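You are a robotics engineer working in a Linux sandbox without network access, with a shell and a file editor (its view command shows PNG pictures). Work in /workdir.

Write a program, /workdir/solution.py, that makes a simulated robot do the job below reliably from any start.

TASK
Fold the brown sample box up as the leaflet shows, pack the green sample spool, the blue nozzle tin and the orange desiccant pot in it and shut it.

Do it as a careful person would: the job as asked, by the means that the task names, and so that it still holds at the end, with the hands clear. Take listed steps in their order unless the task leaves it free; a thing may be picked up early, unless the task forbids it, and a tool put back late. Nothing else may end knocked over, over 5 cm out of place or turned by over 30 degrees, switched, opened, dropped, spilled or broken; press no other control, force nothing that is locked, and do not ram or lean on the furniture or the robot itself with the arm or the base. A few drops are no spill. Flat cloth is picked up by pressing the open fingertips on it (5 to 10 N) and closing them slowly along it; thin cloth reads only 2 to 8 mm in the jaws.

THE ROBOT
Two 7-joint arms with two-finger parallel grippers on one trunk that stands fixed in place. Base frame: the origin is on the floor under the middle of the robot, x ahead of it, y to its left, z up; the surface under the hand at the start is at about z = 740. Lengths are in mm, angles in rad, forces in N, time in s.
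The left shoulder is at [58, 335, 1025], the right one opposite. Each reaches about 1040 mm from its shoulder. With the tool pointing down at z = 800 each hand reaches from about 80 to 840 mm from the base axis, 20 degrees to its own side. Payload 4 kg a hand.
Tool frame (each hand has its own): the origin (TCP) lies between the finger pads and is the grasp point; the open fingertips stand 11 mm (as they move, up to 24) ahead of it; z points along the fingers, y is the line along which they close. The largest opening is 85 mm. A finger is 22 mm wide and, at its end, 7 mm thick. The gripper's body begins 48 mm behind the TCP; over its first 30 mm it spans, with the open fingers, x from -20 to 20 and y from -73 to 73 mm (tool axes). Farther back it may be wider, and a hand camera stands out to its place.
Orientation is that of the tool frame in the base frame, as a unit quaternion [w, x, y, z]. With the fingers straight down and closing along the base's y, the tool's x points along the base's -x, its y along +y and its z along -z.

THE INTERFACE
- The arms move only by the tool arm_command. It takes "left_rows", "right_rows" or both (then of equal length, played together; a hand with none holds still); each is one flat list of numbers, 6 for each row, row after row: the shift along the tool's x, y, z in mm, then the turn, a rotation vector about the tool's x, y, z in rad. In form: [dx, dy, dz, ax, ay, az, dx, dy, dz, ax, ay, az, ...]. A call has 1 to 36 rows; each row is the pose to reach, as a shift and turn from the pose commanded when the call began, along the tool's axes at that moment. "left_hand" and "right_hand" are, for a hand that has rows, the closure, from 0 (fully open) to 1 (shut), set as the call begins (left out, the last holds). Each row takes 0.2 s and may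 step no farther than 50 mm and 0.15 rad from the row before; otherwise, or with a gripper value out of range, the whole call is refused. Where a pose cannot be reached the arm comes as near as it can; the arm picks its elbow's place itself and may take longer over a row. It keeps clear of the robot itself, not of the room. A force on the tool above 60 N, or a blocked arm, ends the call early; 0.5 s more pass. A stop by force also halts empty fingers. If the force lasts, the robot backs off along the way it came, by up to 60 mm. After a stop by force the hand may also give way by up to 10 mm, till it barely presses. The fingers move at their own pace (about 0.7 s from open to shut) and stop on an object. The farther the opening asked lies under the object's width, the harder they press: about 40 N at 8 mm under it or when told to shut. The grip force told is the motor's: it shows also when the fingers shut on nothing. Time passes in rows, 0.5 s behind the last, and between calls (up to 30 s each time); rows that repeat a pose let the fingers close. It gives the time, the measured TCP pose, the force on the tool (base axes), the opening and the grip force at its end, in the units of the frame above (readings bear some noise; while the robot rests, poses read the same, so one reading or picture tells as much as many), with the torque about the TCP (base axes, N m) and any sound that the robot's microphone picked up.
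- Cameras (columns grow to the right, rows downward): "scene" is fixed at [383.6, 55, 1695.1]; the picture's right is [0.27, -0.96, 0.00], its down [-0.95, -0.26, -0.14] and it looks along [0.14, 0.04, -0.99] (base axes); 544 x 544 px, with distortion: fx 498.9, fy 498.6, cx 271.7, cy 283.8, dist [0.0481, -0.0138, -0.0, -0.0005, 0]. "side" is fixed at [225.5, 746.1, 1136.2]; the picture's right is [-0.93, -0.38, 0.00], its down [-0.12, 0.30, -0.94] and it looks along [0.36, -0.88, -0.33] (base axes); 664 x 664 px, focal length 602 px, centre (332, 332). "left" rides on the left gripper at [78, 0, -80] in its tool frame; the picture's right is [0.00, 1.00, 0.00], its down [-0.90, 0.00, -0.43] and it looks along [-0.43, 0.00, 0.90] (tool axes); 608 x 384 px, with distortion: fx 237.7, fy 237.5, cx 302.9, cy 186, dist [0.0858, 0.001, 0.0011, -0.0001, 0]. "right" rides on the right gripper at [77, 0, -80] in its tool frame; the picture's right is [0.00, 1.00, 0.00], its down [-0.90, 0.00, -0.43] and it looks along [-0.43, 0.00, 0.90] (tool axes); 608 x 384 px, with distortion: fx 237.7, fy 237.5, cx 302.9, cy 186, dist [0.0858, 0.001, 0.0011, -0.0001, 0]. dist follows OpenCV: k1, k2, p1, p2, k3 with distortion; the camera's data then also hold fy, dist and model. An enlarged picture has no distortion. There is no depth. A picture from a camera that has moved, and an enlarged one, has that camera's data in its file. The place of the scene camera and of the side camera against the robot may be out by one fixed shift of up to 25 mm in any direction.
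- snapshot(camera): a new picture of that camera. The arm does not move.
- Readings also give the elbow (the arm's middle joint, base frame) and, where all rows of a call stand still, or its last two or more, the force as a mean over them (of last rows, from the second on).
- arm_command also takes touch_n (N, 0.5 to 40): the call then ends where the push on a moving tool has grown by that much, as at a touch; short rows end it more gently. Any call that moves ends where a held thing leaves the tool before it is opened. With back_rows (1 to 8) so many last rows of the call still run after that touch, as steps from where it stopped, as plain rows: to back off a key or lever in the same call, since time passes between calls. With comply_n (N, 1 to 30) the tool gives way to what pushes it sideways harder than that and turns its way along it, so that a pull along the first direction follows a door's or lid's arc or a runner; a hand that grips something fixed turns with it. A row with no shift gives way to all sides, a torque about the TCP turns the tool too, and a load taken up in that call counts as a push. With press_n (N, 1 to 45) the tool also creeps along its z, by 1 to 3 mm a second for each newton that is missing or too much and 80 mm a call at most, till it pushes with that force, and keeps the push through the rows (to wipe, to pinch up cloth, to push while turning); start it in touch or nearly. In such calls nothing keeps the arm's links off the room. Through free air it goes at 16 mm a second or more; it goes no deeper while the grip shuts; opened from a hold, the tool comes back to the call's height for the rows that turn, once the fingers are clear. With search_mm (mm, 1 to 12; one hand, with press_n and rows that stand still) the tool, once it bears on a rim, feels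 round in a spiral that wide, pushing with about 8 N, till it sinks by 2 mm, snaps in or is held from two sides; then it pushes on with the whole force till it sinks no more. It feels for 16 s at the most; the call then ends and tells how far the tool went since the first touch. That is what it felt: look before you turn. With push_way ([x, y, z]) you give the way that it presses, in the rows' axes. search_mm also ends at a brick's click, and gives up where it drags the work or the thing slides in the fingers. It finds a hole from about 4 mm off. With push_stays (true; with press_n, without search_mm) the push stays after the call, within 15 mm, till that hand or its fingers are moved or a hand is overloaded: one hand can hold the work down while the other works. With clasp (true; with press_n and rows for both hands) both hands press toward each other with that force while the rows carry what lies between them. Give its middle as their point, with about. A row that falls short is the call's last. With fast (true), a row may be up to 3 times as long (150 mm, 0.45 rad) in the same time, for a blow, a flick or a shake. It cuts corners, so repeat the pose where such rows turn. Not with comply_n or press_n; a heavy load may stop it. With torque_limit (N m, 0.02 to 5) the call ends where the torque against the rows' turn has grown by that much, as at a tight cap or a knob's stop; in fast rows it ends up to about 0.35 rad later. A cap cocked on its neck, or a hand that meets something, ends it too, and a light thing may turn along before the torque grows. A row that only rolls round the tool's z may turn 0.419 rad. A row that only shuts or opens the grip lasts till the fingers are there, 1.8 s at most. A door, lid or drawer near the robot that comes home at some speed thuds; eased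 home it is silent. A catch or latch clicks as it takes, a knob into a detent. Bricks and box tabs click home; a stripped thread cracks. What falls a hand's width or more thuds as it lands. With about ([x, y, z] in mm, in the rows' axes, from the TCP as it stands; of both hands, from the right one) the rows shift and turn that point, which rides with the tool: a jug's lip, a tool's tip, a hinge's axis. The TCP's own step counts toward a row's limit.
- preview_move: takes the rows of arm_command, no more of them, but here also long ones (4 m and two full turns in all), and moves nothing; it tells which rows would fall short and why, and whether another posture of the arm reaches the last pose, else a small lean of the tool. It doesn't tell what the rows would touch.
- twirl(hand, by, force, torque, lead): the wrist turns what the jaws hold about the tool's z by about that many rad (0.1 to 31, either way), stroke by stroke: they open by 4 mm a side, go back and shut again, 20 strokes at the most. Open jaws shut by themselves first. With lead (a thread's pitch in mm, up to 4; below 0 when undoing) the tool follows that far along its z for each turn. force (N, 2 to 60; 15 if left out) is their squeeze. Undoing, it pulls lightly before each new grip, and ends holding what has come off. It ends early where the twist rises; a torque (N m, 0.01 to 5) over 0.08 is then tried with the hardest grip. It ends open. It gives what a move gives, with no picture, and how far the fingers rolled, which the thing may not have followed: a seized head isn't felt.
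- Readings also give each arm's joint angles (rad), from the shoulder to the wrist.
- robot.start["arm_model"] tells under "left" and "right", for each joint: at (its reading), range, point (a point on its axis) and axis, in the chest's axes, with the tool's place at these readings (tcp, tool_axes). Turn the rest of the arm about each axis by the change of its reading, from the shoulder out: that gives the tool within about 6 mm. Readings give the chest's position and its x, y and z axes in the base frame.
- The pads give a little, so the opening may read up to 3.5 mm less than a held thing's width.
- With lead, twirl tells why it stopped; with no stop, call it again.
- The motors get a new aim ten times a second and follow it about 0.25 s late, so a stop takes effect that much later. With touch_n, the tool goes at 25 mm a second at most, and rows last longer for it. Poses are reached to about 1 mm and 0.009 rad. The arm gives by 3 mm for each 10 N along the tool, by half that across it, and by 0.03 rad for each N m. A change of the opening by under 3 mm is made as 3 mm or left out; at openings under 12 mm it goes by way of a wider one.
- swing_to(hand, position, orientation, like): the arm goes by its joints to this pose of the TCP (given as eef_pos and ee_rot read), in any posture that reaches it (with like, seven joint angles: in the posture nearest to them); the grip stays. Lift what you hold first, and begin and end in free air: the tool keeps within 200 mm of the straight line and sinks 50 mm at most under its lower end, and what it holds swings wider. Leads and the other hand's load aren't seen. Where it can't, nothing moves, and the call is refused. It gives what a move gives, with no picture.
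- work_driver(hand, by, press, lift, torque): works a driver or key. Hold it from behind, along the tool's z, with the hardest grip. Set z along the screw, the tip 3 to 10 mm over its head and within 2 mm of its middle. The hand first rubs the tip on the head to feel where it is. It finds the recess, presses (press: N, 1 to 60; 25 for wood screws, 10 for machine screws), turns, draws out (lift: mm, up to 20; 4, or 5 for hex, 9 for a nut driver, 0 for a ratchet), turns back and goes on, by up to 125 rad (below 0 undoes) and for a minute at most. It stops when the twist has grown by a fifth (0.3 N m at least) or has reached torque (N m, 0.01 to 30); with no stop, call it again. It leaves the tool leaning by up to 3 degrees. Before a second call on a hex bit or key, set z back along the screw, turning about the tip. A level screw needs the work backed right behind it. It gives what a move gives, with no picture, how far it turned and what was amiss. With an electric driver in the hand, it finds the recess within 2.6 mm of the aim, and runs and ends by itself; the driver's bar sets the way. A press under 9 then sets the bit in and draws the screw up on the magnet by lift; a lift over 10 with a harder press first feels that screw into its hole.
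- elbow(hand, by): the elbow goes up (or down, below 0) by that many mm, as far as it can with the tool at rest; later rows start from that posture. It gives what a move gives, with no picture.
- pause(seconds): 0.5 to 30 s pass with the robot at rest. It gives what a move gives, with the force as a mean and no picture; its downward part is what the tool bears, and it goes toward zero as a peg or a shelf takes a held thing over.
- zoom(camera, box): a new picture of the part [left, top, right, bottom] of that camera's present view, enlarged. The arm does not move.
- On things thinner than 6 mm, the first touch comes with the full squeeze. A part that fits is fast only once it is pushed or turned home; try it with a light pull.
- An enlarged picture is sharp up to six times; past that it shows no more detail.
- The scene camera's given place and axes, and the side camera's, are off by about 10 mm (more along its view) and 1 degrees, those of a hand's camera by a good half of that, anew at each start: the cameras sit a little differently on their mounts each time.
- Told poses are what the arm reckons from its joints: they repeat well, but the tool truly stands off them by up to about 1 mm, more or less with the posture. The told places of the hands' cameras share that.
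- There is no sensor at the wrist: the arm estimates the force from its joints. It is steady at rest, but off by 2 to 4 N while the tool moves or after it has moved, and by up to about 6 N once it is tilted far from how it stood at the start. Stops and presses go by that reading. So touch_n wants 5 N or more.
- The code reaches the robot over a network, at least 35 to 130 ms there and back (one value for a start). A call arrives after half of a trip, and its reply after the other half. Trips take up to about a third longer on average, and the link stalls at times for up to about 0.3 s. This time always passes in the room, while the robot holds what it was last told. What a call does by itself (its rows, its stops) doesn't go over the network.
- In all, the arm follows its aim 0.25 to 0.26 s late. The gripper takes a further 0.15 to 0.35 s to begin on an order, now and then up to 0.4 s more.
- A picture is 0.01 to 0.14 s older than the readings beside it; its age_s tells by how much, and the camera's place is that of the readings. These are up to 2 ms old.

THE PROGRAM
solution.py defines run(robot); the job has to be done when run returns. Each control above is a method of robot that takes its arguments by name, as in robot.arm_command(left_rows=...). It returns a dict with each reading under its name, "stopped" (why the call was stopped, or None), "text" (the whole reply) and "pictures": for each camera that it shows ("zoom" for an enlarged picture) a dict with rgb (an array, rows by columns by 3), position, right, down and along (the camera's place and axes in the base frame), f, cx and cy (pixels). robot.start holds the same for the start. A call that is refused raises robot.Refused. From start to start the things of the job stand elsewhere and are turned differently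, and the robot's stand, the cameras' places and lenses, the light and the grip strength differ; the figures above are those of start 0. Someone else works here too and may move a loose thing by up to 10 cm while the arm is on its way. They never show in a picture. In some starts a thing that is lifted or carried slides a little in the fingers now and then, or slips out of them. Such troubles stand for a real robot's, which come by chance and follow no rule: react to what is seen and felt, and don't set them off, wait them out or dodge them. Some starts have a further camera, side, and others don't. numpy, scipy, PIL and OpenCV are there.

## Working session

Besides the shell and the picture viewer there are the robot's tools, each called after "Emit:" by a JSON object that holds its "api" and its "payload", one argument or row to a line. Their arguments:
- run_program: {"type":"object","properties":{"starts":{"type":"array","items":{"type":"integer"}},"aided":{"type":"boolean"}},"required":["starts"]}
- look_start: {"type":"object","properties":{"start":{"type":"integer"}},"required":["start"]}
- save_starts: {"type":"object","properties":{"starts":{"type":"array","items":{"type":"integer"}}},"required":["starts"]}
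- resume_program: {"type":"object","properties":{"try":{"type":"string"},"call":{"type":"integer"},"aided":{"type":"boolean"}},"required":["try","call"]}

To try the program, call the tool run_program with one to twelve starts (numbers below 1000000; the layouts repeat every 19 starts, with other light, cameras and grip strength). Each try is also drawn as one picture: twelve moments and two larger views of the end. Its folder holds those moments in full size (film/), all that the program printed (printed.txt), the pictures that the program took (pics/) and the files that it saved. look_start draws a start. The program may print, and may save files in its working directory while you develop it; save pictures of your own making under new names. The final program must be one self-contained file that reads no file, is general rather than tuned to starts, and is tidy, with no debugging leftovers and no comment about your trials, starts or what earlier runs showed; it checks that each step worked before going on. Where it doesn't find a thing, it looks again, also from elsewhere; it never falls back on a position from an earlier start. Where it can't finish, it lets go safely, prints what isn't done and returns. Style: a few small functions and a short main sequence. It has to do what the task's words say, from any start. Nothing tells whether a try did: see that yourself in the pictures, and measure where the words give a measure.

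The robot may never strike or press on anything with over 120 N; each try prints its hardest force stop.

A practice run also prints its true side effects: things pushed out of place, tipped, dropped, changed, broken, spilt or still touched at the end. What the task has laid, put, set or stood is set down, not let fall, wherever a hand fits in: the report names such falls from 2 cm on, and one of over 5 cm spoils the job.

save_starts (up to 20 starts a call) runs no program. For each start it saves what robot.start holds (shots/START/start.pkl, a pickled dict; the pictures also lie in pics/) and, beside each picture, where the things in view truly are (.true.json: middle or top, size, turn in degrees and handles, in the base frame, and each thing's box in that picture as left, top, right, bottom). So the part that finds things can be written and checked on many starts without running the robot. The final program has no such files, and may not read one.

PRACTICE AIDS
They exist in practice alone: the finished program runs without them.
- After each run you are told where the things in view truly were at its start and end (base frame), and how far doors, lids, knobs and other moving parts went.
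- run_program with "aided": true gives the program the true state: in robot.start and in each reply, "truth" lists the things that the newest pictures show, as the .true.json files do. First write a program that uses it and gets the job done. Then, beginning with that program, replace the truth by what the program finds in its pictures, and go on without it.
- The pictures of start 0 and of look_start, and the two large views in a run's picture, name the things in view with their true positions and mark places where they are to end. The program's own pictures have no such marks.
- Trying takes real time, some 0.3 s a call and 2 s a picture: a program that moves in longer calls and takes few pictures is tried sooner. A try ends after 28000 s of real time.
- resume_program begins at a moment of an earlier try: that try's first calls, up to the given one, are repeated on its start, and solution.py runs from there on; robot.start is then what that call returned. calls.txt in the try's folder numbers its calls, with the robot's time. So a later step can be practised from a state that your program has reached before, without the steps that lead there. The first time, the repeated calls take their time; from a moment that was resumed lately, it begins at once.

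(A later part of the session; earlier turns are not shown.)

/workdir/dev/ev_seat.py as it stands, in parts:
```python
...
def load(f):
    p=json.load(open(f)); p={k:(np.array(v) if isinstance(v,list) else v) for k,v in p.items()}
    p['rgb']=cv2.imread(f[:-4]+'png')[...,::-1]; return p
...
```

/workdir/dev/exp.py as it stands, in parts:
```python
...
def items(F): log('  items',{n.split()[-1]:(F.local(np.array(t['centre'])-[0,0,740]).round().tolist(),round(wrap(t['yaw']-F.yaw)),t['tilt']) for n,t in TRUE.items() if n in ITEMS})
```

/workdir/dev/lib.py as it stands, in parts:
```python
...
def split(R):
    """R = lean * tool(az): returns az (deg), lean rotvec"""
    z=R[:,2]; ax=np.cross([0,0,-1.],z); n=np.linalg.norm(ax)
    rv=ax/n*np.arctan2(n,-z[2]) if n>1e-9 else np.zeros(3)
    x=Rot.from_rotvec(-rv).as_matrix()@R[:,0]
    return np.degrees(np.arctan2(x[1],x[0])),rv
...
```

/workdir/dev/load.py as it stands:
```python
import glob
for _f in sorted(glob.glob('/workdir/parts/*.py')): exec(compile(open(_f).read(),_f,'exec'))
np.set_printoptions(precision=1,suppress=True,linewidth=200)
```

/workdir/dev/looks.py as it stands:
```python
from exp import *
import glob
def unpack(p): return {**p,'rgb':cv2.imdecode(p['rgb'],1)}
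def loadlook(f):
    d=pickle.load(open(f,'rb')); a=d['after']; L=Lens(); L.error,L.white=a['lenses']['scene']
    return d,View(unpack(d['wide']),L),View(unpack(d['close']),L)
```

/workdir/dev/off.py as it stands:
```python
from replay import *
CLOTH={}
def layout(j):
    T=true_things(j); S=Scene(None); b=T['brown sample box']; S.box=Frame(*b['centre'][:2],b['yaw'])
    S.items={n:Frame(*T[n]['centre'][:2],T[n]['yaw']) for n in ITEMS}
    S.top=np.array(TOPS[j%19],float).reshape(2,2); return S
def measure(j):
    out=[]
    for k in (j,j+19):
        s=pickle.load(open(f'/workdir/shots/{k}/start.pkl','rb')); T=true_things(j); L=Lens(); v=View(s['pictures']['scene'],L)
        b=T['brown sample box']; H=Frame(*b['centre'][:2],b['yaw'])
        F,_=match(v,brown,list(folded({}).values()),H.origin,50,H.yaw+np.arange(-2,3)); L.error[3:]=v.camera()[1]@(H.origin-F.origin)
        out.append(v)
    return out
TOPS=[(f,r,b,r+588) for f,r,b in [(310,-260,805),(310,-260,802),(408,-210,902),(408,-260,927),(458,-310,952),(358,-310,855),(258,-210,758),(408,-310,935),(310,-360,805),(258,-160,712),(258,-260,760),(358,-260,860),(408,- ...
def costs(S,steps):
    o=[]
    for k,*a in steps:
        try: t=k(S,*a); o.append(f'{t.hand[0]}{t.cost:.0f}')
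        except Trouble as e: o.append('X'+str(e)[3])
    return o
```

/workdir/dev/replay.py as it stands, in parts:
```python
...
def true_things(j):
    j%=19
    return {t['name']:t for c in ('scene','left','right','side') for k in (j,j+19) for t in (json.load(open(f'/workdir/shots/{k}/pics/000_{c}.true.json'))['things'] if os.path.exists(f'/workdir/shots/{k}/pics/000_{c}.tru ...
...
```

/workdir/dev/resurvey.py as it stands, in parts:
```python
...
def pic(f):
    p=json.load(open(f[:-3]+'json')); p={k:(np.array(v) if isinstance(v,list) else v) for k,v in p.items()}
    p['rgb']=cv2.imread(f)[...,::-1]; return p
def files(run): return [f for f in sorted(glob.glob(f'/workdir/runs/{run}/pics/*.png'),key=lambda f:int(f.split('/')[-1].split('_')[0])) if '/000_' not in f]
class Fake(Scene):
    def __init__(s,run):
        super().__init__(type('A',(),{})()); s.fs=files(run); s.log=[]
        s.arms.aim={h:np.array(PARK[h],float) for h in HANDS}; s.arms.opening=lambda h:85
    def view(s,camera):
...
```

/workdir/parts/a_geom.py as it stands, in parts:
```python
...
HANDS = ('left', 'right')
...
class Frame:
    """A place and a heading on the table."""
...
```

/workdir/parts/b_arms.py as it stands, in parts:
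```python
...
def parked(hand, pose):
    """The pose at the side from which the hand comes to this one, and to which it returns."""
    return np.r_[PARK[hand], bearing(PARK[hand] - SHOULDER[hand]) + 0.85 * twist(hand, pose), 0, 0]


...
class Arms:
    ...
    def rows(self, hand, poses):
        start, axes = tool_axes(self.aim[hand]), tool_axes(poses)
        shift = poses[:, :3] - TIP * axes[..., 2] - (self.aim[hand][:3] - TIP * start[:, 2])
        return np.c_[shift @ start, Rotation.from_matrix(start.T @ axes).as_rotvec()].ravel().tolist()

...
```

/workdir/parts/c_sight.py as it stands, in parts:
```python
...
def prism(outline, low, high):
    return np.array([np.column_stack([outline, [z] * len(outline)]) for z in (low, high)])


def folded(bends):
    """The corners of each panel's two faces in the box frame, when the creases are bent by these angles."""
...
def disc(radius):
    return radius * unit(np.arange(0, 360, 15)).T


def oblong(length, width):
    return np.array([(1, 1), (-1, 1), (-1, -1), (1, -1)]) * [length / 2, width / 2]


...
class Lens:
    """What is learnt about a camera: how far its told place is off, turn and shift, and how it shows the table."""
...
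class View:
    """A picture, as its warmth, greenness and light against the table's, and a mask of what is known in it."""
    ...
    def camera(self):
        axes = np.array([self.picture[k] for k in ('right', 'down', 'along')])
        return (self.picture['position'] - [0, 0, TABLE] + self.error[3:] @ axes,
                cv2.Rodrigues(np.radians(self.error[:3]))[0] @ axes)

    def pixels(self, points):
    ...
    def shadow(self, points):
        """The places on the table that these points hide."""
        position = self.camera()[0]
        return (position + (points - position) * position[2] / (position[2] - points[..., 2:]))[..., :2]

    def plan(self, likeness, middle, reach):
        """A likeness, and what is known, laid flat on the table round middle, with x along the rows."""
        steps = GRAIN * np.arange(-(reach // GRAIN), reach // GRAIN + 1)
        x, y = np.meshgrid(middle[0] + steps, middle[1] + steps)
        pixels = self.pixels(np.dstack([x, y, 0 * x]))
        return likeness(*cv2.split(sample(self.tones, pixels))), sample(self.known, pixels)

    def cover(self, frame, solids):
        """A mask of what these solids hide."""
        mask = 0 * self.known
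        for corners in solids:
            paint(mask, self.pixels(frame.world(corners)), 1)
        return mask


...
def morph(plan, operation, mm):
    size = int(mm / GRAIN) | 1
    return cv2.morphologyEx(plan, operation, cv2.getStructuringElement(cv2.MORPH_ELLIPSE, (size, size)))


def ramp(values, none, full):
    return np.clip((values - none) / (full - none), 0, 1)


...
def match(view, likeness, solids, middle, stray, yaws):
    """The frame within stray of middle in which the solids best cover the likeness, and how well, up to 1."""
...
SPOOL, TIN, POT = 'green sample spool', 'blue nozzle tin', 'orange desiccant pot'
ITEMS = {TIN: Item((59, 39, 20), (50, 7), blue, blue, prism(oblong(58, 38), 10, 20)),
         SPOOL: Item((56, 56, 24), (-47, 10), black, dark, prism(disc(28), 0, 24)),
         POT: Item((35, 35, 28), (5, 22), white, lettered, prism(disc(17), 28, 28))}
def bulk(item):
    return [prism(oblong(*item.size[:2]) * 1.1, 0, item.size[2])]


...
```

View /tmp/a.png

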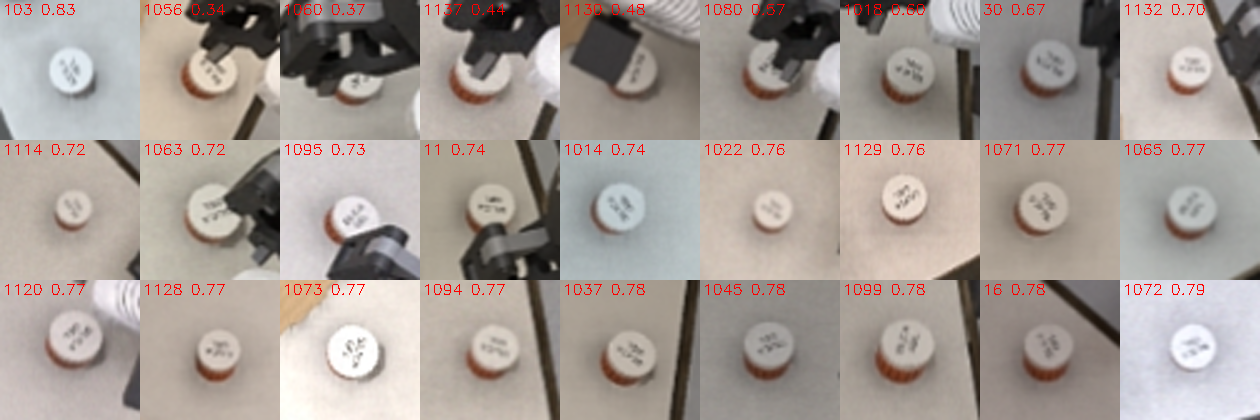

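```bash
cd /workdir && cat parts/a_geom.py parts/b_arms.py
```

```text
"""Folds the sample box, packs it and shuts it.

The cameras find the flat blank and the items.  Each fold is then a step in which one hand
holds the card while the other bends a panel past its place, since card springs back.
After each step the hands leave and a picture tells whether it has to be done again.

Lengths are in mm, angles in degrees, and heights count from the table top.  The box
frame has its origin in the middle of the box's floor, x to the right, y toward the lid.
A pose is [x, y, z, heading, lean x, lean y]: the tip of the shut fingers, the side
that the hand's camera is on, and the way that the hand leans over from upright.
"""
import contextlib
import copy
import itertools
import re
from collections import namedtuple

import cv2
import numpy as np
from scipy.optimize import least_squares
from scipy.spatial.transform import Rotation

HANDS = ('left', 'right')
TABLE = 740.
TIP = 24.           # the shut fingertips stand this far ahead of the TCP
FINGER = 11.        # half the width of a finger


class Trouble(Exception):
    """A step did not go as planned."""


# ---------------------------------------------------------------- geometry

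def sin(angle):
    return np.sin(np.radians(angle))


def cos(angle):
    return np.cos(np.radians(angle))


def wrap(angle):
    return (angle + 180) % 360 - 180


def bearing(vector):
    return np.degrees(np.arctan2(vector[..., 1], vector[..., 0]))


def unit(angle):
    return np.array([cos(angle), sin(angle)])


def spin(points, angle):
    """Points turned about the upright axis."""
    points = np.array(points, float)
    points[..., :2] = points[..., :2] @ np.array([unit(angle), unit(angle + 90)])
    return points


def tool_axes(poses):
    """The tool's axes, as columns, for one pose or many."""
    heading, lean_x, lean_y = np.radians(np.asarray(poses, float)[..., 3:]).T
    zero = 0 * heading
    lean = Rotation.from_rotvec(np.transpose([-lean_y, lean_x, zero]))
    return (lean * Rotation.from_rotvec(np.transpose([zero, zero, heading]))).as_matrix() * [1, -1, -1]


def raised(pose, height):
    return np.r_[pose[:2], max(pose[2], height), pose[3:]]


def refine(path, step=45., turn=8.):
    """The path cut into pieces no longer than step and turn, without its first pose."""
    pieces = []
    for a, b in zip(path[:-1], path[1:]):
        d = b - a
        n = int(max(np.linalg.norm(d[:3]) / step, (abs(d[3]) + np.linalg.norm(d[4:])) / turn)) + 1
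        pieces.append(np.linspace(a, b, n + 1)[1:])
    return np.concatenate(pieces)


class Frame:
    """A place and a heading on the table."""

    def __init__(self, x, y, yaw):
        self.origin, self.yaw = np.array([x, y, 0.]), yaw

    def world(self, points):
        return self.origin + spin(points, self.yaw)

    def local(self, points):
        return spin(np.asarray(points) - self.origin, -self.yaw)

    def part(self, x, y, yaw):
        """The frame that stands at x, y and yaw in this one."""
        return Frame(*self.world([x, y, 0])[:2], self.yaw + yaw)

    def near(self, other, mm):
        """Whether no part of the box would lie much farther apart than this in the two frames."""
        return np.linalg.norm(self.origin - other.origin) + 2 * abs(wrap(self.yaw - other.yaw)) < mm

    def pose(self, point, heading, lean=(0, 0)):
        return np.r_[self.world(point), self.yaw + heading, spin(lean, self.yaw)]
# ---------------------------------------------------------------- the arms

SHOULDER = {'left': np.array([58., 335., 285.]), 'right': np.array([58., -335., 285.])}
PARK = {'left': np.array([350., 400., 170.]), 'right': np.array([350., -400., 170.])}
UPPER_ARM, FOREARM, WRIST = 420.8, 314.3, 333.5
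ELBOW_UP = 0, 0.2, 0, 2.1, 0, 0.9       # the first six joints of a parked arm
TRAVEL = 95.        # the fingertips cross the work at this height
# Balls that cover a hand: place in the tool's axes, from the fingertips, radius, and shift along y as it opens.
HAND = np.array([[x, y * side, -z, radius, share * side] for side in (-1, 1) for x, y, z, radius, share in
                 [(-5, 3, 7, 7, .5), (5, 3, 7, 7, .5), (0, 3, 22, 11, .5), (0, 8, 38, 13, .5), (0, 24, 52, 18, .4),
                  (0, 46, 76, 21, .1), (56, 25, 162, 23, 0)]]
                + [[0, 0, -80, 30, 0], [-36, 0, -116, 24, 0], [80, 0, -108, 24, 0], [52, 0, -130, 14, 0]]
                + [[0, 0, -z, 40, 0] for z in range(115, 270, 30)] + [[0, 0, -300, 46, 0], [0, 0, -WRIST, 50, 0]])
RADII = np.r_[HAND[:, 3], [52, 56, 60, 60, 60, 60, 64, 64]]


def outreach(hand, poses):
    """From the shoulder to the wrist."""
    return poses[..., :3] - WRIST * tool_axes(poses)[..., 2] - SHOULDER[hand]


def twist(hand, poses):
    """How far the wrist is turned from the middle of its range."""
    return poses[..., 3] - bearing(outreach(hand, poses))


def unwound(hand, path):
    """The path, with the whole turns that keep the wrist nearest to the middle of its range."""
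    path = np.array(path, float)
    path[..., 3] -= 360 * np.round(np.mean(twist(hand, path)) / 360)
    return path


def arm_balls(hand, poses, opening=0.):
    """The middles of the balls that cover the hand and its arm, at each pose."""
    out = outreach(hand, poses)
    span = np.linalg.norm(out, axis=1, keepdims=True)
    along = out / span
    side = np.cross([0, 0, 1], along)
    side /= np.linalg.norm(side, axis=1, keepdims=True)
    foot = np.minimum((UPPER_ARM ** 2 - FOREARM ** 2 + span ** 2) / (2 * span), UPPER_ARM)
    swivel = -0.07 * twist(hand, poses)[:, None] - SHOULDER[hand][1] / 48
    elbow = along * foot + np.sqrt(UPPER_ARM ** 2 - foot ** 2) * (
        cos(swivel) * np.cross(along, side) + sin(swivel) * side)
    arm = [out + (elbow - out) * t for t in np.arange(1, 8) / 7] + [elbow * 0.75]
    places = HAND[:, :3] + np.outer(HAND[:, 4], [0, opening, 0])
    fingers = poses[:, None, :3] + np.einsum('nij,mj->nmi', tool_axes(poses), places)
    return np.concatenate([fingers, SHOULDER[hand] + np.stack(arm, 1)], 1)


def gap(balls, others, radii):
    """The least room between an arm's balls and other balls."""
    a, b = balls.reshape(-1, 3), others.reshape(-1, 3)
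    squares = (a * a).sum(1)[:, None] + (b * b).sum(1) - 2 * a @ b.T
    return (np.sqrt(abs(squares)) - np.resize(RADII, len(a))[:, None] - np.resize(radii, len(b))).min()


def compliance(hand, pose):
    """The matrix that tells by how many mm the fingertips give for each newton."""
    out = outreach(hand, pose)
    span = np.linalg.norm(out)
    give = span / 850 * np.outer([0.39, 0, 1], [0.39, 0, 1]) + np.diag([0.74, span / 620, 0])
    return spin(spin(give, bearing(out)).T, bearing(out))


def pressing(hand, pose, force):
    """The aim that makes fingertips at this pose push with this force."""
    return pose + np.r_[compliance(hand, pose) @ force, 0, 0, 0]


def parked(hand, pose):
    """The pose at the side from which the hand comes to this one, and to which it returns."""
    return np.r_[PARK[hand], bearing(PARK[hand] - SHOULDER[hand]) + 0.85 * twist(hand, pose), 0, 0]


def way_in(hand, pose, height=TRAVEL):
    return [raised(parked(hand, pose), height), raised(pose, height), pose]


class Arms:
    """Moves the hands through poses and keeps the latest readings."""

    def __init__(self, robot):
        self.robot, self.reading, self.clicks, self.aim = robot, robot.start, 0, {}
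        for hand, sense in zip(HANDS, (-1, 1)):
            wrist = np.degrees(self.reading[hand + '_joint angles'][6])
            self.aim[hand] = np.array([0, 0, 0, sense * wrist, 0, 0])
            self.aim[hand] = self.pose(hand)

    def pose(self, hand):
        """Where the hand is measured to be."""
        axes = Rotation.from_quat(np.roll(self.reading[hand + '_ee_rot'], -1)).as_matrix()
        tip = self.reading[hand + '_eef_pos'] + TIP * axes[:, 2] - [0, 0, TABLE]
        lean = np.degrees(np.arccos(np.clip(-axes[2, 2], -1, 1))) * unit(bearing(-axes[:, 2]))
        upright = tool_axes([0, 0, 0, 0, *lean]).T @ axes[:, 0]
        near = self.aim[hand][3]
        return np.r_[tip, near + wrap(-bearing(upright) - near), lean]

    def give(self, hand):
        """How far the hand is pushed off its aim: a measure of the force on it."""
        return (self.pose(hand) - self.aim[hand])[:3]

    def opening(self, hand):
        return self.reading[hand + '_gripper_width']

    def call(self, control, **arguments):
        try:
            self.reading = getattr(self.robot, control)(**arguments)
        except self.robot.Refused as refusal:
            raise Trouble(refusal) from None
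        self.clicks += ''.join(re.findall('heard:.*', self.reading['text'])).count('click')
        return self.reading

    def rows(self, hand, poses):
        start, axes = tool_axes(self.aim[hand]), tool_axes(poses)
        shift = poses[:, :3] - TIP * axes[..., 2] - (self.aim[hand][:3] - TIP * start[:, 2])
        return np.c_[shift @ start, Rotation.from_matrix(start.T @ axes).as_rotvec()].ravel().tolist()

    def move(self, paths, openings=None, step=45., carrying=False, **options):
        """Runs each hand through its poses, all in the same calls."""
        paths = {h: refine(np.vstack([self.aim[h], p]), step) for h, p in paths.items()}
        count = max(map(len, paths.values()))
        paths = {h: np.vstack([p] + [p[-1]] * (count - len(p))) for h, p in paths.items()}
        grips = {h + '_hand': 1 - mm / 85 for h, mm in (openings or {}).items()}
        while count:
            turned = np.max([abs(p[:, 3:] - self.aim[h][3:]).sum(1) for h, p in paths.items()], 0)
            n = min(36, count, *np.flatnonzero(turned > 165))
            rows = {h + '_rows': self.rows(h, p[:n]) for h, p in paths.items()}
            self.call('arm_command', **rows, **grips, **options)
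            self.aim.update({h: p[n - 1] for h, p in paths.items()})
            stop = self.reading['stopped'] or ''
            short = re.search(r'(\w+) hand out of reach.*?row (\d+)', self.reading['text'])
            if short and not stop:
                self.aim.update({h: p[int(short[2]) - 1] for h, p in paths.items()}, **{short[1]: self.pose(short[1])})
                raise Trouble('a pose is out of reach')
            if stop:
                self.aim.update({h: self.pose(h) for h in paths})
                if carrying or 'left the tool' not in stop:
                    raise Trouble(stop)
                done = int(re.search(r'row (\d+)', stop)[1]) - 1
                return self.move({h: p[done:] for h, p in paths.items()}, openings, step, **options)
            paths, count = {h: p[n:] for h, p in paths.items()}, count - n

    def grip(self, hand, opening):
        self.move({hand: [self.aim[hand]] * 2}, {hand: opening})

    def wait(self, seconds):
        self.call('pause', seconds=seconds)

    def away(self, hand):
        return np.linalg.norm(self.aim[hand][:2] - PARK[hand][:2]) > 5

    def park(self, *hands, height=TRAVEL):
        """Lifts the hands and takes them to the sides, one after the other; one that is hindered tries again later."""
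        for hand in filter(self.away, hands * 3):
            with contextlib.suppress(Trouble):
                self.move({hand: way_in(hand, self.aim[hand], height)[1::-1]})
                self.settle(hand)
        if any(map(self.away, hands)):
            raise Trouble('a hand cannot get clear')

    def settle(self, hand):
        """Gives a parked arm that has gone over its shoulder, or is off its aim, its usual posture again."""
        joints, axes = self.reading[hand + '_joint angles'], tool_axes(self.aim[hand])
        if joints[1] < 0 or np.linalg.norm(self.give(hand)) > 2.5:
            position = self.aim[hand][:3] - TIP * axes[:, 2] + [0, 0, TABLE]
            orientation = np.roll(Rotation.from_matrix(axes).as_quat(), 1)
            self.call('swing_to', hand=hand, position=position.tolist(), orientation=orientation.tolist(),
                      like=[*ELBOW_UP, joints[6]])

    def can_follow(self, *plans):
        """Whether the robot finds that parked hands, coming in one after the other, reach all of their plans."""
        ways = [refine(np.array([self.aim[plan.hand], *way_in(plan.hand, plan.path[0], plan.height)]), 400, 60)
                for plan in plans]
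        count, rows = sum(map(len, ways)), {}
        for index, (plan, way) in enumerate(zip(plans, ways)):
            way = np.vstack([self.aim[plan.hand]] * sum(map(len, ways[:index])) + [way] + [way[-1]] * 36)[:count]
            steps = np.linspace(0, len(plan.path) - 1, min(36 - count, 16)).round().astype(int) * (plan is plans[-1])
            rows[plan.hand + '_rows'] = self.rows(plan.hand, np.vstack([way, plan.path[steps]]))
        with contextlib.suppress(self.robot.Refused):
            return 'short by' not in self.robot.preview_move(**rows)['text']

    def enter(self, hand, pose, opening=0., height=TRAVEL):
        """Brings a parked hand to above the pose."""
        self.move({hand: way_in(hand, pose, height)[:2]}, {hand: opening})


def strain(hand, path, obstacles):
    """How awkward the path is for this arm; infinite where it can't be done."""
    wrists = outreach(hand, path)
    span = np.linalg.norm(wrists, axis=1)
    room = gap(arm_balls(hand, path), obstacles[:, :3], obstacles[:, 3])
    if span.max() > 715 or span.min() < 280 or room < 0 or path[:, 0].min() < 200:
        return np.inf
    stretch = span.max() / 200 + max(0, span.max() - 660) ** 2 / 150 + max(0, 200 - wrists[:, 0].min()) ** 2 / 200
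    turning = np.linalg.norm(path[:, 4:], axis=1).max() / 3 + (abs(twist(hand, path)).max() / 120) ** 4
    return stretch + turning + max(0, 12 - room)


Plan = namedtuple('Plan', 'cost hand choice path height balls')


def ranked(options, obstacles, height=TRAVEL):
    """Plans for either hand from options, (cost, choice, path), the easiest first."""
    plans = []
    for (cost, choice, path), hand in itertools.product(options, HANDS):
        path = unwound(hand, path)
        cost += strain(hand, path, obstacles)
        if np.isfinite(cost):
            sweep = np.vstack([refine(np.array(way_in(hand, path[0], height)), 45, 30),
                               refine(np.vstack([path[0], path]), 40, 10)])
            plans.append(Plan(cost, hand, choice, path, height, arm_balls(hand, sweep)))
    if not plans:
        raise Trouble('no hand can get there')
    return sorted(plans, key=lambda plan: plan.cost)


def best_pair(workers, holders, mismatch, least):
    """The working and holding hand that go best together with more than the least room: cost, room and both plans."""
    best = np.inf, 0, None, None
    for work in workers:
        for hold in holders:
            if work.cost + hold.cost >= best[0]:
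                break
            cost = work.cost + hold.cost + mismatch(work.choice, hold.path[0])
            if hold.hand != work.hand and cost < best[0]:
                room = gap(work.balls, arm_balls(hold.hand, hold.path), RADII)
                cost += max(0, 35 - room) ** 2 / 40 if room > least else np.inf
                if cost < best[0]:
                    best = cost, room, work, hold
    return best
```

```bash
cd /workdir/dev && sed -i 's/np.array(PARK\[h\],float)/np.r_[PARK[h],bearing(PARK[h]-SHOULDER[h]),0,0]/' resurvey.py && python3 resurvey.py 125_start103
```

```text
[595.8  11.6   0. ] 0.36350583721299123 [[ 311.9 -356.4]
 [ 817.9  227.6]] {'blue nozzle tin': array([ 413.9, -285.4,    0. ]), 'green sample spool': array([363.9,   4.6,   0. ])} [array([ 1.1, -0.2,  0.7, -2.3, -0.2,  1.1]), array([ 0.7, -0.3,  0.5,  4. , -3.5,  2.2]), array([ 0.2, -0.5,  0.1,  3.9, -0.8,  1.3])]
{'blue nozzle tin': [411.0, -289.0, 750.0], 'green sample spool': [362.0, 5.0, 752.0], 'orange desiccant pot': [367.0, -93.0, 754.0]} (310, -360, 805, 228)
known 0.0 tones [ 3.4 -1.2 22.7] [-0.6 -0.5 18.6]
0.24567802250385284
known 0.0 tones [ 3.3 -1.4 22.5] [-1.2 -0.5 18.3]
0.23547062277793884
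```

View /tmp/a.png

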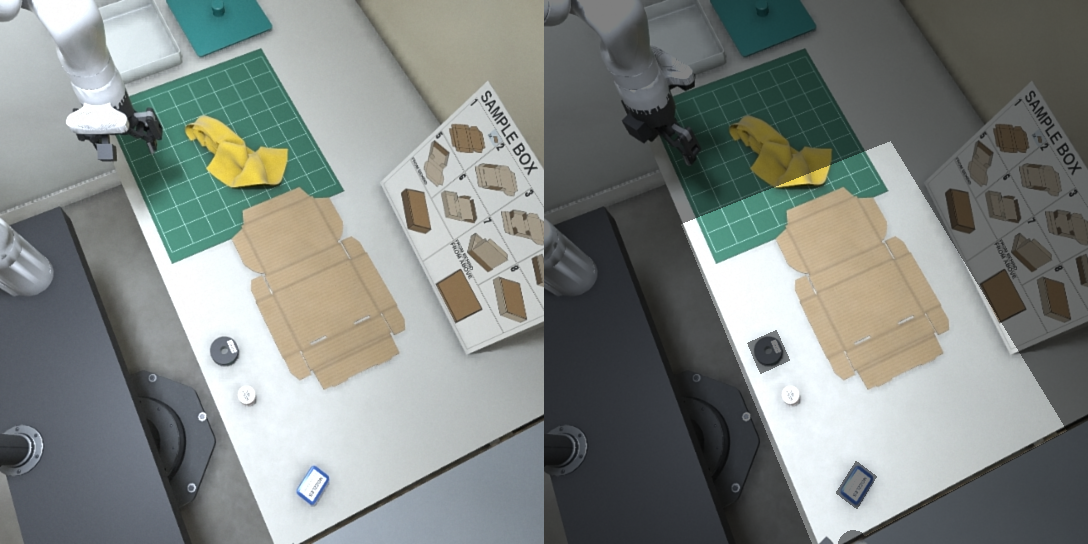

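```bash
cd /workdir/dev && cat > mk_parked.py <<'EOF'
"""Caches the first parked-hand scene picture of each start that has been run."""
from resurvey import *
import off,pickle,os,re
out=pickle.load(open('/workdir/dev/parked.pkl','rb')) if os.path.exists('/workdir/dev/parked.pkl') else {}
for run in sorted(os.listdir('/workdir/runs')):
    m=re.match(r'(\d+)_start(\d+)$',run)
    if not m or int(m[1])<66 or int(m[2]) in out: continue
    fs=files(run); k=int(m[2])
    if not fs or 'scene' not in fs[0] or int(fs[0].split('/')[-1][:3])>9: continue
    p=pic(fs[0]); T=off.true_things(k); L=Lens(); v=View(p,L)
    b=T['brown sample box']; H=Frame(*b['centre'][:2],b['yaw'])
    F,sc=match(v,brown,list(folded({}).values()),H.origin,50,H.yaw+np.arange(-2,3)); L.error[3:]=v.camera()[1]@(H.origin-F.origin)
    if sc<0.7: print('skip',run,sc); continue
    out[k]=(k,p,(L.error,L.white),T,np.array(off.TOPS[k%19],float).reshape(2,2),run,sc)
pickle.dump(out,open('/workdir/dev/parked.pkl','wb')); print(len(out))
EOF
python3 mk_parked.py
cat > ev_parked.py <<'EOF'
from load import *
import pickle,sys
CASES=list(pickle.load(open('/workdir/dev/parked.pkl','rb')).values())
def view_of(c):
    L=Lens(); L.error,L.white=c[2]; return View(c[1],L)
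def local(c,name):
    v=view_of(c); q=np.r_[c[3][name]['centre'][:2],0]
    ring=v.pixels(q+np.c_[disc(42),np.zeros(24)]).astype(int).clip(0,len(v.known)-1); return np.median(c[1]['rgb'][ring[:,1],ring[:,0]],0)
if __name__=='__main__':
  for n,item in ITEMS.items():
    r=[]
    for c in CASES:
        v=view_of(c); q=np.r_[c[3][n]['centre'][:2],0]
        f,sc=match(v,item.far,[item.shape],q,16,c[3][n]['yaw']+np.arange(-3,4,3) if 'tin' in n else [0])
        r.append((round(sc,2),c[0],round(np.linalg.norm(f.origin-q)),int(local(c,n)[1])))
    print(n,np.median([x[0] for x in r]),sorted(r)[:10]); print('   brightest',sorted(r,key=lambda x:-x[3])[:10])
EOF
python3 ev_parked.py
```

```text
skip 103_start40 0.6943961977958679
78
blue nozzle tin 0.92 [(0.78, 110, 6, 173), (0.85, 49, 3, 217), (0.88, 80, 7, 165), (0.88, 103, 3, 218), (0.89, 14, 2, 152), (0.9, 1, 3, 153), (0.9, 2, 4, 167), (0.9, 41, 9, 152), (0.9, 65, 2, 167), (0.9, 69, 4, 183)]
   brightest [(0.88, 103, 3, 218), (0.85, 49, 3, 217), (0.93, 67, 3, 213), (0.9, 88, 4, 206), (0.91, 63, 2, 205), (0.91, 81, 2, 205), (0.94, 64, 2, 199), (0.91, 102, 2, 199), (0.91, 8, 6, 195), (0.93, 13, 2, 194)]
green sample spool 0.93 [(0.87, 69, 4, 203), (0.88, 2, 6, 159), (0.88, 38, 8, 144), (0.88, 57, 6, 151), (0.88, 85, 0, 172), (0.9, 12, 6, 190), (0.9, 74, 8, 185), (0.9, 76, 3, 171), (0.91, 18, 0, 157), (0.91, 88, 4, 214)]
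   brightest [(0.93, 103, 2, 246), (0.94, 49, 6, 236), (0.94, 63, 2, 231), (0.93, 8, 4, 217), (0.94, 11, 2, 216), (0.91, 88, 4, 214), (0.92, 53, 6, 213), (0.95, 67, 4, 213), (0.94, 81, 3, 213), (0.96, 91, 4, 213)]
orange desiccant pot 0.86 [(0.24, 103, 2, 250), (0.61, 49, 4, 211), (0.76, 1, 6, 174), (0.77, 92, 6, 170), (0.78, 53, 6, 184), (0.79, 8, 4, 221), (0.79, 16, 3, 135), (0.79, 58, 0, 201), (0.79, 78, 2, 170), (0.8, 6, 6, 197)]
   brightest [(0.24, 103, 2, 250), (0.82, 63, 2, 228), (0.79, 8, 4, 221), (0.84, 84, 6, 216), (0.86, 46, 2, 213), (0.61, 49, 4, 211), (0.86, 67, 2, 206), (0.79, 58, 0, 201), (0.85, 88, 4, 198), (0.8, 6, 6, 197)]
```

```bash
cd /workdir/dev && cat > /tmp/t.py <<'EOF'
import sys; sys.path.insert(0,'/workdir/dev')
from ev_parked import *
C={c[0]:c for c in CASES}; cols=[]
for k in (103,49,63,8,84,1,92,16):
    c=C[k]; v=view_of(c); q=np.r_[c[3][POT]['centre'][:2],0]
    u=v.pixels(q+[0,0,28]); im=cv2.getRectSubPix(np.ascontiguousarray(c[1]['rgb']),(50,50),tuple(map(float,u)))
    print(k,im[25,5:45:1,1].tolist())
    mid=np.r_[v.shadow(q+[0,0,28]),0]
    o=[cv2.resize(im[...,::-1],(150,150),interpolation=cv2.INTER_NEAREST)]
    for lk in (white,lettered):
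        o.append(cv2.resize(np.uint8(255*np.dstack([v.plan(lk,mid,50)[0].T[::-1,::-1]]*3)),(150,150),interpolation=cv2.INTER_NEAREST))
    cols.append(np.vstack(o))
cv2.imwrite('/tmp/a.png',np.hstack(cols))
import ev_far
r=[]
for c in ev_far.CASES:
    v=ev_far.view_of(c); top=c[4]; m=v.cover(Frame(*top.mean(0),0),[prism(oblong(*np.ptp(top,axis=0)),0,0)])>0
    r.append((int(np.percentile(c[1]['rgb'][m].max(1),95)),c[0]))
print(sorted(r)[::-1][:40]); print(sorted(r)[:12])
EOF
python3 /tmp/t.py
```

```text
103 [254, 255, 255, 253, 249, 246, 238, 234, 233, 233, 240, 253, 255, 255, 255, 255, 254, 223, 237, 251, 224, 201, 225, 252, 255, 255, 255, 255, 227, 215, 222, 229, 233, 235, 239, 243, 244, 245, 246, 248]
49 [213, 211, 209, 208, 208, 207, 205, 204, 201, 198, 196, 193, 202, 229, 244, 242, 242, 240, 233, 223, 215, 218, 212, 204, 214, 217, 229, 241, 227, 205, 196, 198, 198, 195, 191, 173, 112, 62, 51, 50]
63 [232, 228, 223, 220, 216, 213, 209, 206, 205, 205, 229, 251, 255, 254, 255, 255, 255, 249, 233, 223, 231, 246, 246, 245, 252, 249, 250, 254, 255, 242, 209, 201, 207, 209, 208, 210, 212, 213, 215, 218]
8 [221, 221, 218, 215, 210, 207, 205, 205, 204, 197, 206, 247, 252, 236, 175, 149, 228, 218, 122, 131, 245, 217, 210, 212, 206, 252, 251, 222, 170, 182, 192, 192, 196, 201, 204, 207, 209, 213, 215, 214]
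84 [207, 204, 201, 197, 196, 194, 190, 189, 220, 252, 249, 246, 211, 219, 221, 203, 208, 188, 205, 211, 220, 214, 209, 244, 248, 242, 176, 179, 183, 187, 192, 198, 204, 207, 209, 210, 211, 208, 207, 208]
1 [156, 151, 146, 145, 140, 116, 122, 167, 193, 195, 175, 156, 145, 157, 173, 169, 175, 187, 173, 178, 195, 196, 193, 193, 193, 185, 170, 166, 167, 164, 164, 166, 169, 170, 170, 171, 172, 173, 174, 176]
92 [160, 157, 153, 150, 148, 144, 139, 135, 132, 127, 119, 118, 149, 177, 192, 194, 194, 193, 188, 168, 156, 154, 159, 180, 155, 143, 143, 163, 192, 194, 194, 193, 193, 186, 169, 162, 164, 165, 165, 165]
16 [133, 133, 131, 129, 128, 125, 121, 118, 115, 113, 117, 143, 156, 154, 154, 154, 153, 147, 135, 135, 141, 137, 118, 116, 133, 149, 154, 153, 154, 156, 140, 126, 125, 126, 127, 129, 130, 131, 133, 134]
[(255, 1113), (255, 1073), (255, 1031), (254, 1103), (253, 1116), (251, 1128), (250, 1004), (246, 1013), (246, 16), (243, 28), (242, 1029), (242, 37), (241, 6), (240, 1110), (240, 1072), (238, 1137), (238, 1132), (238, 1084), (238, 33), (238, 19), (237, 1095), (236, 1102), (236, 1074), (236, 1015), (235, 1058), (235, 1020), (235, 11), (234, 1098), (234, 1094), (234, 1076), (234, 1027), (233, 1109), (233, 1053), (232, 25), (232, 13), (231, 1055), (230, 1026), (230, 1021), (228, 1056), (227, 1036)]
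[(166, 1038), (178, 12), (178, 1124), (179, 1115), (180, 26), (180, 1086), (182, 1087), (182, 1125), (184, 1035), (184, 1039), (185, 1040), (185, 1057)]
```

View /tmp/a.png

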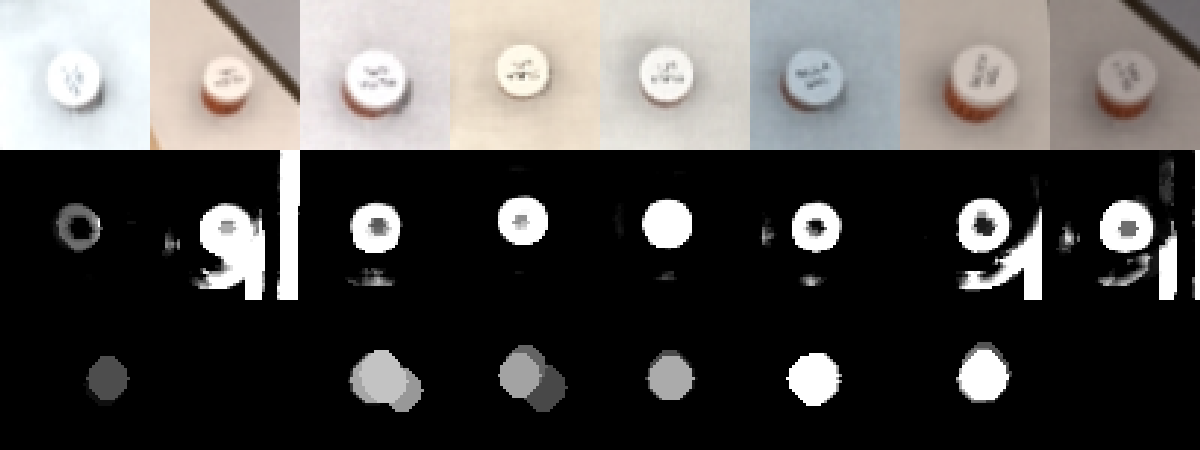

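```bash
cd /workdir/dev && cat > ev_bright.py <<'EOF'
from ev_parked import *
from multiprocessing import Pool
cv2.setNumThreads(1)
def brightened(c,target):
    p=dict(c[1]); 
    if target: p['rgb']=np.uint8(np.clip(np.float32(p['rgb'])*target/local(c,POT)[1],0,255))
    L=Lens(); L.error=c[2][0]; return View(p,L)
def mk(a,b,close=8,fill=0,la=.03,lb=.08):
    def f(warm,green,light):
        face=morph(light,cv2.MORPH_CLOSE,close)
        bright=ramp(morph(face,cv2.MORPH_TOPHAT,46),a,b)*ramp(light,-0.9,-0.6)*ramp(abs(warm),0.22,0.14)
        if fill: bright=morph(bright,cv2.MORPH_CLOSE,fill)
        return bright*morph(ramp(face-light,la,lb),cv2.MORPH_DILATE,30)
    return f
def rel(warm,green,light):
    face=morph(light,cv2.MORPH_CLOSE,8); hat=morph(face,cv2.MORPH_TOPHAT,46)
    bright=ramp(hat/np.maximum(morph(hat,cv2.MORPH_DILATE,24),0.04),0.3,0.6)*ramp(light,-0.9,-0.6)*ramp(abs(warm),0.22,0.14)
    return bright*morph(ramp(face-light,.03,.08),cv2.MORPH_DILATE,30)
V={'now':white,'.02-.06':mk(.02,.06),'.015-.04':mk(.015,.04),'rel':rel}
def one(a):
    c,target=a; v=brightened(c,target); top=c[4]+[[-10,-10],[0,120]]; mid=Frame(*top.mean(0),0); size=np.ptp(top,axis=0)
    T=c[3]; q=np.r_[T[POT]['centre'][:2],0]; out=[]
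    known=1-v.cover(mid,[prism(oblong(*size),0,0)])
    for n in (TIN,SPOOL): known=np.maximum(known,v.cover(Frame(*T[n]['centre'][:2],T[n]['yaw']),bulk(ITEMS[n])))
    for name,lk in V.items():
        v.known=known; f,s=match(v,lk,[ITEMS[POT].shape],q,16,[0])
        v.known=np.maximum(known,v.cover(Frame(*q[:2],0),[prism(disc(26),0,28)])); g,t=match(v,lk,[ITEMS[POT].shape],mid.origin,size.max()/2,[0])
        out.append((s,t,np.linalg.norm(f.origin-q)))
    return out
def main(targets=(0,235,250,262)):
    with Pool(2) as P:
        for target in targets:
            R=np.array(P.map(one,[(c,target) for c in CASES]))
            for i,name in enumerate(V):
                s,t,e=R[:,i].T; print(target,f'{name:9}','true min/10%/med',*np.round([s.min(),np.percentile(s,10),np.median(s)],2),'found',np.sum((s>.55)&(s>t)),'false max/90%',*np.round([t.max(),np.percentile(t,90)],2),CASES[t.argmax()][0],'err90',np.percentile(e,90).round(1))
if __name__=='__main__': main()
EOF
time python3 ev_bright.py
```

```text
0 now       true min/10%/med 0.24 0.79 0.86 found 77 false max/90% 0.7 0.55 63 err90 6.3
0 .02-.06   true min/10%/med 0.58 0.86 0.9 found 78 false max/90% 0.7 0.56 63 err90 6.3
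0 .015-.04  true min/10%/med 0.61 0.86 0.91 found 78 false max/90% 0.7 0.57 63 err90 6.3
0 rel       true min/10%/med 0.59 0.72 0.78 found 78 false max/90% 0.71 0.55 63 err90 6.6
235 now       true min/10%/med 0.23 0.72 0.81 found 77 false max/90% 0.71 0.53 63 err90 6.3
235 .02-.06   true min/10%/med 0.58 0.84 0.89 found 78 false max/90% 0.71 0.54 63 err90 6.3
235 .015-.04  true min/10%/med 0.61 0.85 0.9 found 78 false max/90% 0.71 0.55 63 err90 6.3
235 rel       true min/10%/med 0.59 0.7 0.79 found 77 false max/90% 0.71 0.52 63 err90 6.3
250 now       true min/10%/med 0.2 0.36 0.56 found 41 false max/90% 0.7 0.53 63 err90 6.6
250 .02-.06   true min/10%/med 0.35 0.65 0.82 found 76 false max/90% 0.7 0.54 63 err90 6.3
250 .015-.04  true min/10%/med 0.45 0.74 0.86 found 77 false max/90% 0.7 0.55 63 err90 6.3
250 rel       true min/10%/med 0.24 0.57 0.73 found 71 false max/90% 0.7 0.52 63 err90 6.3
262 now       true min/10%/med 0.02 0.12 0.24 found 0 false max/90% 0.71 0.53 63 err90 16.0
262 .02-.06   true min/10%/med 0.1 0.26 0.51 found 29 false max/90% 0.71 0.54 63 err90 7.2
262 .015-.04  true min/10%/med 0.21 0.38 0.66 found 52 false max/90% 0.71 0.55 63 err90 7.2
262 rel       true min/10%/med 0.12 0.28 0.54 found 37 false max/90% 0.71 0.53 63 err90 7.2
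real	0m21.288s
user	0m37.819s
sys	0m2.457s
```

```bash
cd /workdir/dev && cat > /tmp/t.py <<'EOF'
import sys; sys.path.insert(0,'/workdir/dev')
from ev_bright import *
lk=mk(.015,.045,fill=14); rows=[]
for c in CASES:
    v=brightened(c,0); top=c[4]+[[-10,-10],[0,120]]; mid=Frame(*top.mean(0),0); size=np.ptp(top,axis=0); T=c[3]; q=np.r_[T[POT]['centre'][:2],0]
    known=1-v.cover(mid,[prism(oblong(*size),0,0)])
    for n in (TIN,SPOOL): known=np.maximum(known,v.cover(Frame(*T[n]['centre'][:2],T[n]['yaw']),bulk(ITEMS[n])))
    v.known=np.maximum(known,v.cover(Frame(*q[:2],0),[prism(disc(26),0,28)])); g,t=match(v,lk,[ITEMS[POT].shape],mid.origin,size.max()/2,[0])
    u=v.pixels(g.origin+[0,0,28]); im=cv2.getRectSubPix(np.ascontiguousarray(c[1]['rgb']),(70,70),tuple(map(float,u)))
    im=cv2.resize(im[...,::-1],(140,140),interpolation=cv2.INTER_CUBIC); cv2.putText(im,f'{c[0]} {t:.2f}',(2,14),0,.5,(0,0,255),1); cv2.circle(im,(70,70),3,(0,255,0),1)
    rows.append((-t,im))
rows.sort(key=lambda r:r[0]); ims=[r[1] for r in rows[:18]]
cv2.imwrite('/tmp/a.png',np.vstack([np.hstack(ims[i:i+9]) for i in range(0,18,9)]))
EOF
python3 /tmp/t.py
```

```text
(no output)
```

View /tmp/a.png

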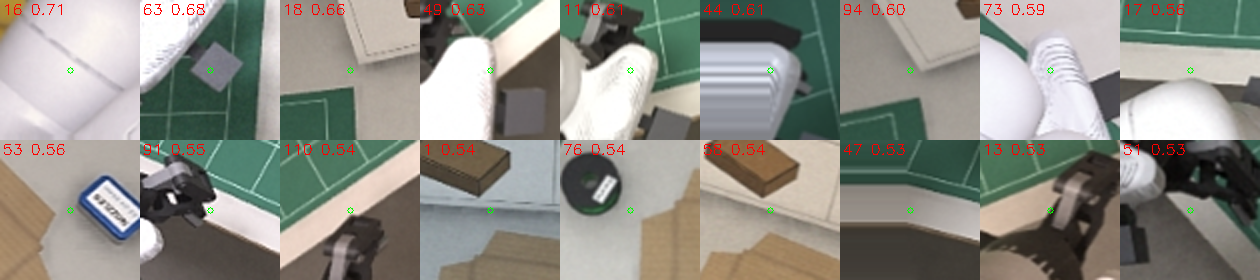

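```bash
cd /workdir/dev && cat > ev_hand.py <<'EOF'
from ev_bright import *
from resurvey import pic,files
W=mk(.015,.045,fill=14)
def orange(warm,green,light):
    return ramp(warm,0.9,1.2)*ramp(green,0.05,-0.05)
def potlike(warm,green,light):
    return np.maximum(orange(warm,green,light),W(warm,green,light))
V={'now':white,'new':W,'lettered':lettered}
def one(c):
    fs=[f for f in files(c[5])[:8] if 'left' in f or 'right' in f]
    if c[0]==103: fs+=[f for f in files(c[5])[-7:] if 'left' in f or 'right' in f]
    L={h:Lens() for h in HANDS}; T=c[3]; q=np.r_[T[POT]['centre'][:2],0]; out=[]
    for f in fs:
        v=View(pic(f),L['left' if 'left' in f else 'right']); h,w=v.known.shape
        v.known[h*3//5:,abs(np.linspace(-1,1,w))>0.28]=1
        u=v.pixels(q+[0,0,20]).astype(int)
        if not(15<u[0]<w-15 and 15<u[1]<h-15) or v.known[u[1],u[0]]: continue
        top=c[4]+[[-10,-10],[0,120]]; mid=Frame(*top.mean(0),0); size=np.ptp(top,axis=0)
        known=np.maximum(v.known,1-v.cover(mid,[prism(oblong(*size),0,0)]))
        for n in (TIN,SPOOL): known=np.maximum(known,v.cover(Frame(*T[n]['centre'][:2],T[n]['yaw']),bulk(ITEMS[n])))
        o=[]
        for name,lk in V.items():
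            v.known=known; g,s=match(v,lk,[ITEMS[POT].shape],q,16,[0])
            v.known=np.maximum(known,v.cover(Frame(*q[:2],0),[prism(disc(26),0,28)])); g,t=match(v,lk,[ITEMS[POT].shape],mid.origin,size.max()/2,[0]); o.append((s,t))
        m=v.cover(Frame(*q[:2],0),[prism(disc(24),0,28)])>0; tt=v.tones[m]; tt=tt[np.argsort(-tt[:,0])[:max(3,len(tt)//12)]].mean(0)
        out.append((c[0],f,o,tt,cv2.getRectSubPix(np.ascontiguousarray(v.picture['rgb']),(60,60),tuple(map(float,u)))))
    return out
if __name__=='__main__':
    with Pool(2) as P: R=sum(P.map(one,CASES),[])
    pickle.dump(R,open('/tmp/hand.pkl','wb'))
    A=np.array([r[2] for r in R]); print(len(R),len({r[0] for r in R}))
    for i,n in enumerate(V):
        s,t=A[:,i].T; ok=(s>.55)&(s>t); print(n,'found',ok.sum(),'wrong',((t>.55)&(t>=s)).sum(),'starts ok',len({r[0] for r,o in zip(R,ok) if o}))
    for r in R:
        if r[0]==103: print(r[1][-14:],np.round(r[2],2).tolist(),r[3]*100)
    print(np.percentile([r[3]*100 for r in R],[5,25,50,75,95],axis=0))
    ims=[cv2.resize(r[4][...,::-1],(100,100)) for r in R if r[0]==103]+[cv2.resize(r[4][...,::-1],(100,100)) for r in R[::9]]
    cv2.imwrite('/tmp/a.png',np.vstack([np.hstack(ims[i:i+12]) for i in range(0,36,12)]))
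EOF
time python3 ev_hand.py
```

```text
253 78
now found 228 wrong 3 starts ok 77
new found 228 wrong 4 starts ok 78
lettered found 121 wrong 26 starts ok 63
/018_right.png [[0.25, 0.36], [0.76, 0.37], [0.0, 0.23]] [ 32.8  -6.8 -54.4]
/020_right.png [[0.54, 0.34], [0.71, 0.34], [0.0, 0.05]] [ 62.4  -8.3 -99.1]
s/242_left.png [[0.51, 0.39], [0.78, 0.42], [0.48, 0.6]] [  82.7  -10.9 -105.7]
s/244_left.png [[0.54, 0.61], [0.79, 0.61], [0.0, 0.63]] [  56.5  -11.  -105.9]
/250_right.png [[0.09, 0.63], [0.38, 0.62], [0.0, 0.59]] [ 54.4  -9.6 -78.3]
/252_right.png [[0.3, 0.63], [0.66, 0.61], [0.0, 0.57]] [ 62.1  -9.8 -87. ]
[[  15.1   -9.6 -135.9]
 [  65.7   -8.3 -114.7]
 [  95.9   -6.8  -97.3]
 [ 110.3   -5.5  -78. ]
 [ 124.9   -1.   -33.3]]Traceback (most recent call last):
  File "/workdir/dev/ev_hand.py", line 38, in <module>
    cv2.imwrite('/tmp/a.png',np.vstack([np.hstack(ims[i:i+12]) for i in range(0,36,12)]))
                             ~~~~~~~~~^^^^^^^^^^^^^^^^^^^^^^^^^^^^^^^^^^^^^^^^^^^^^^^^^^
    return _nx.concatenate(arrs, 0, dtype=dtype, casting=casting)
           ~~~~~~~~~~~~~~~^^^^^^^^^^^^^^^^^^^^^^^^^^^^^^^^^^^^^^^
ValueError: all the input array dimensions except for the concatenation axis must match exactly, but along dimension 1, the array at index 0 has size 1200 and the array at index 2 has size 1100

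real	0m14.761s
user	0m24.608s
sys	0m2.067s
```

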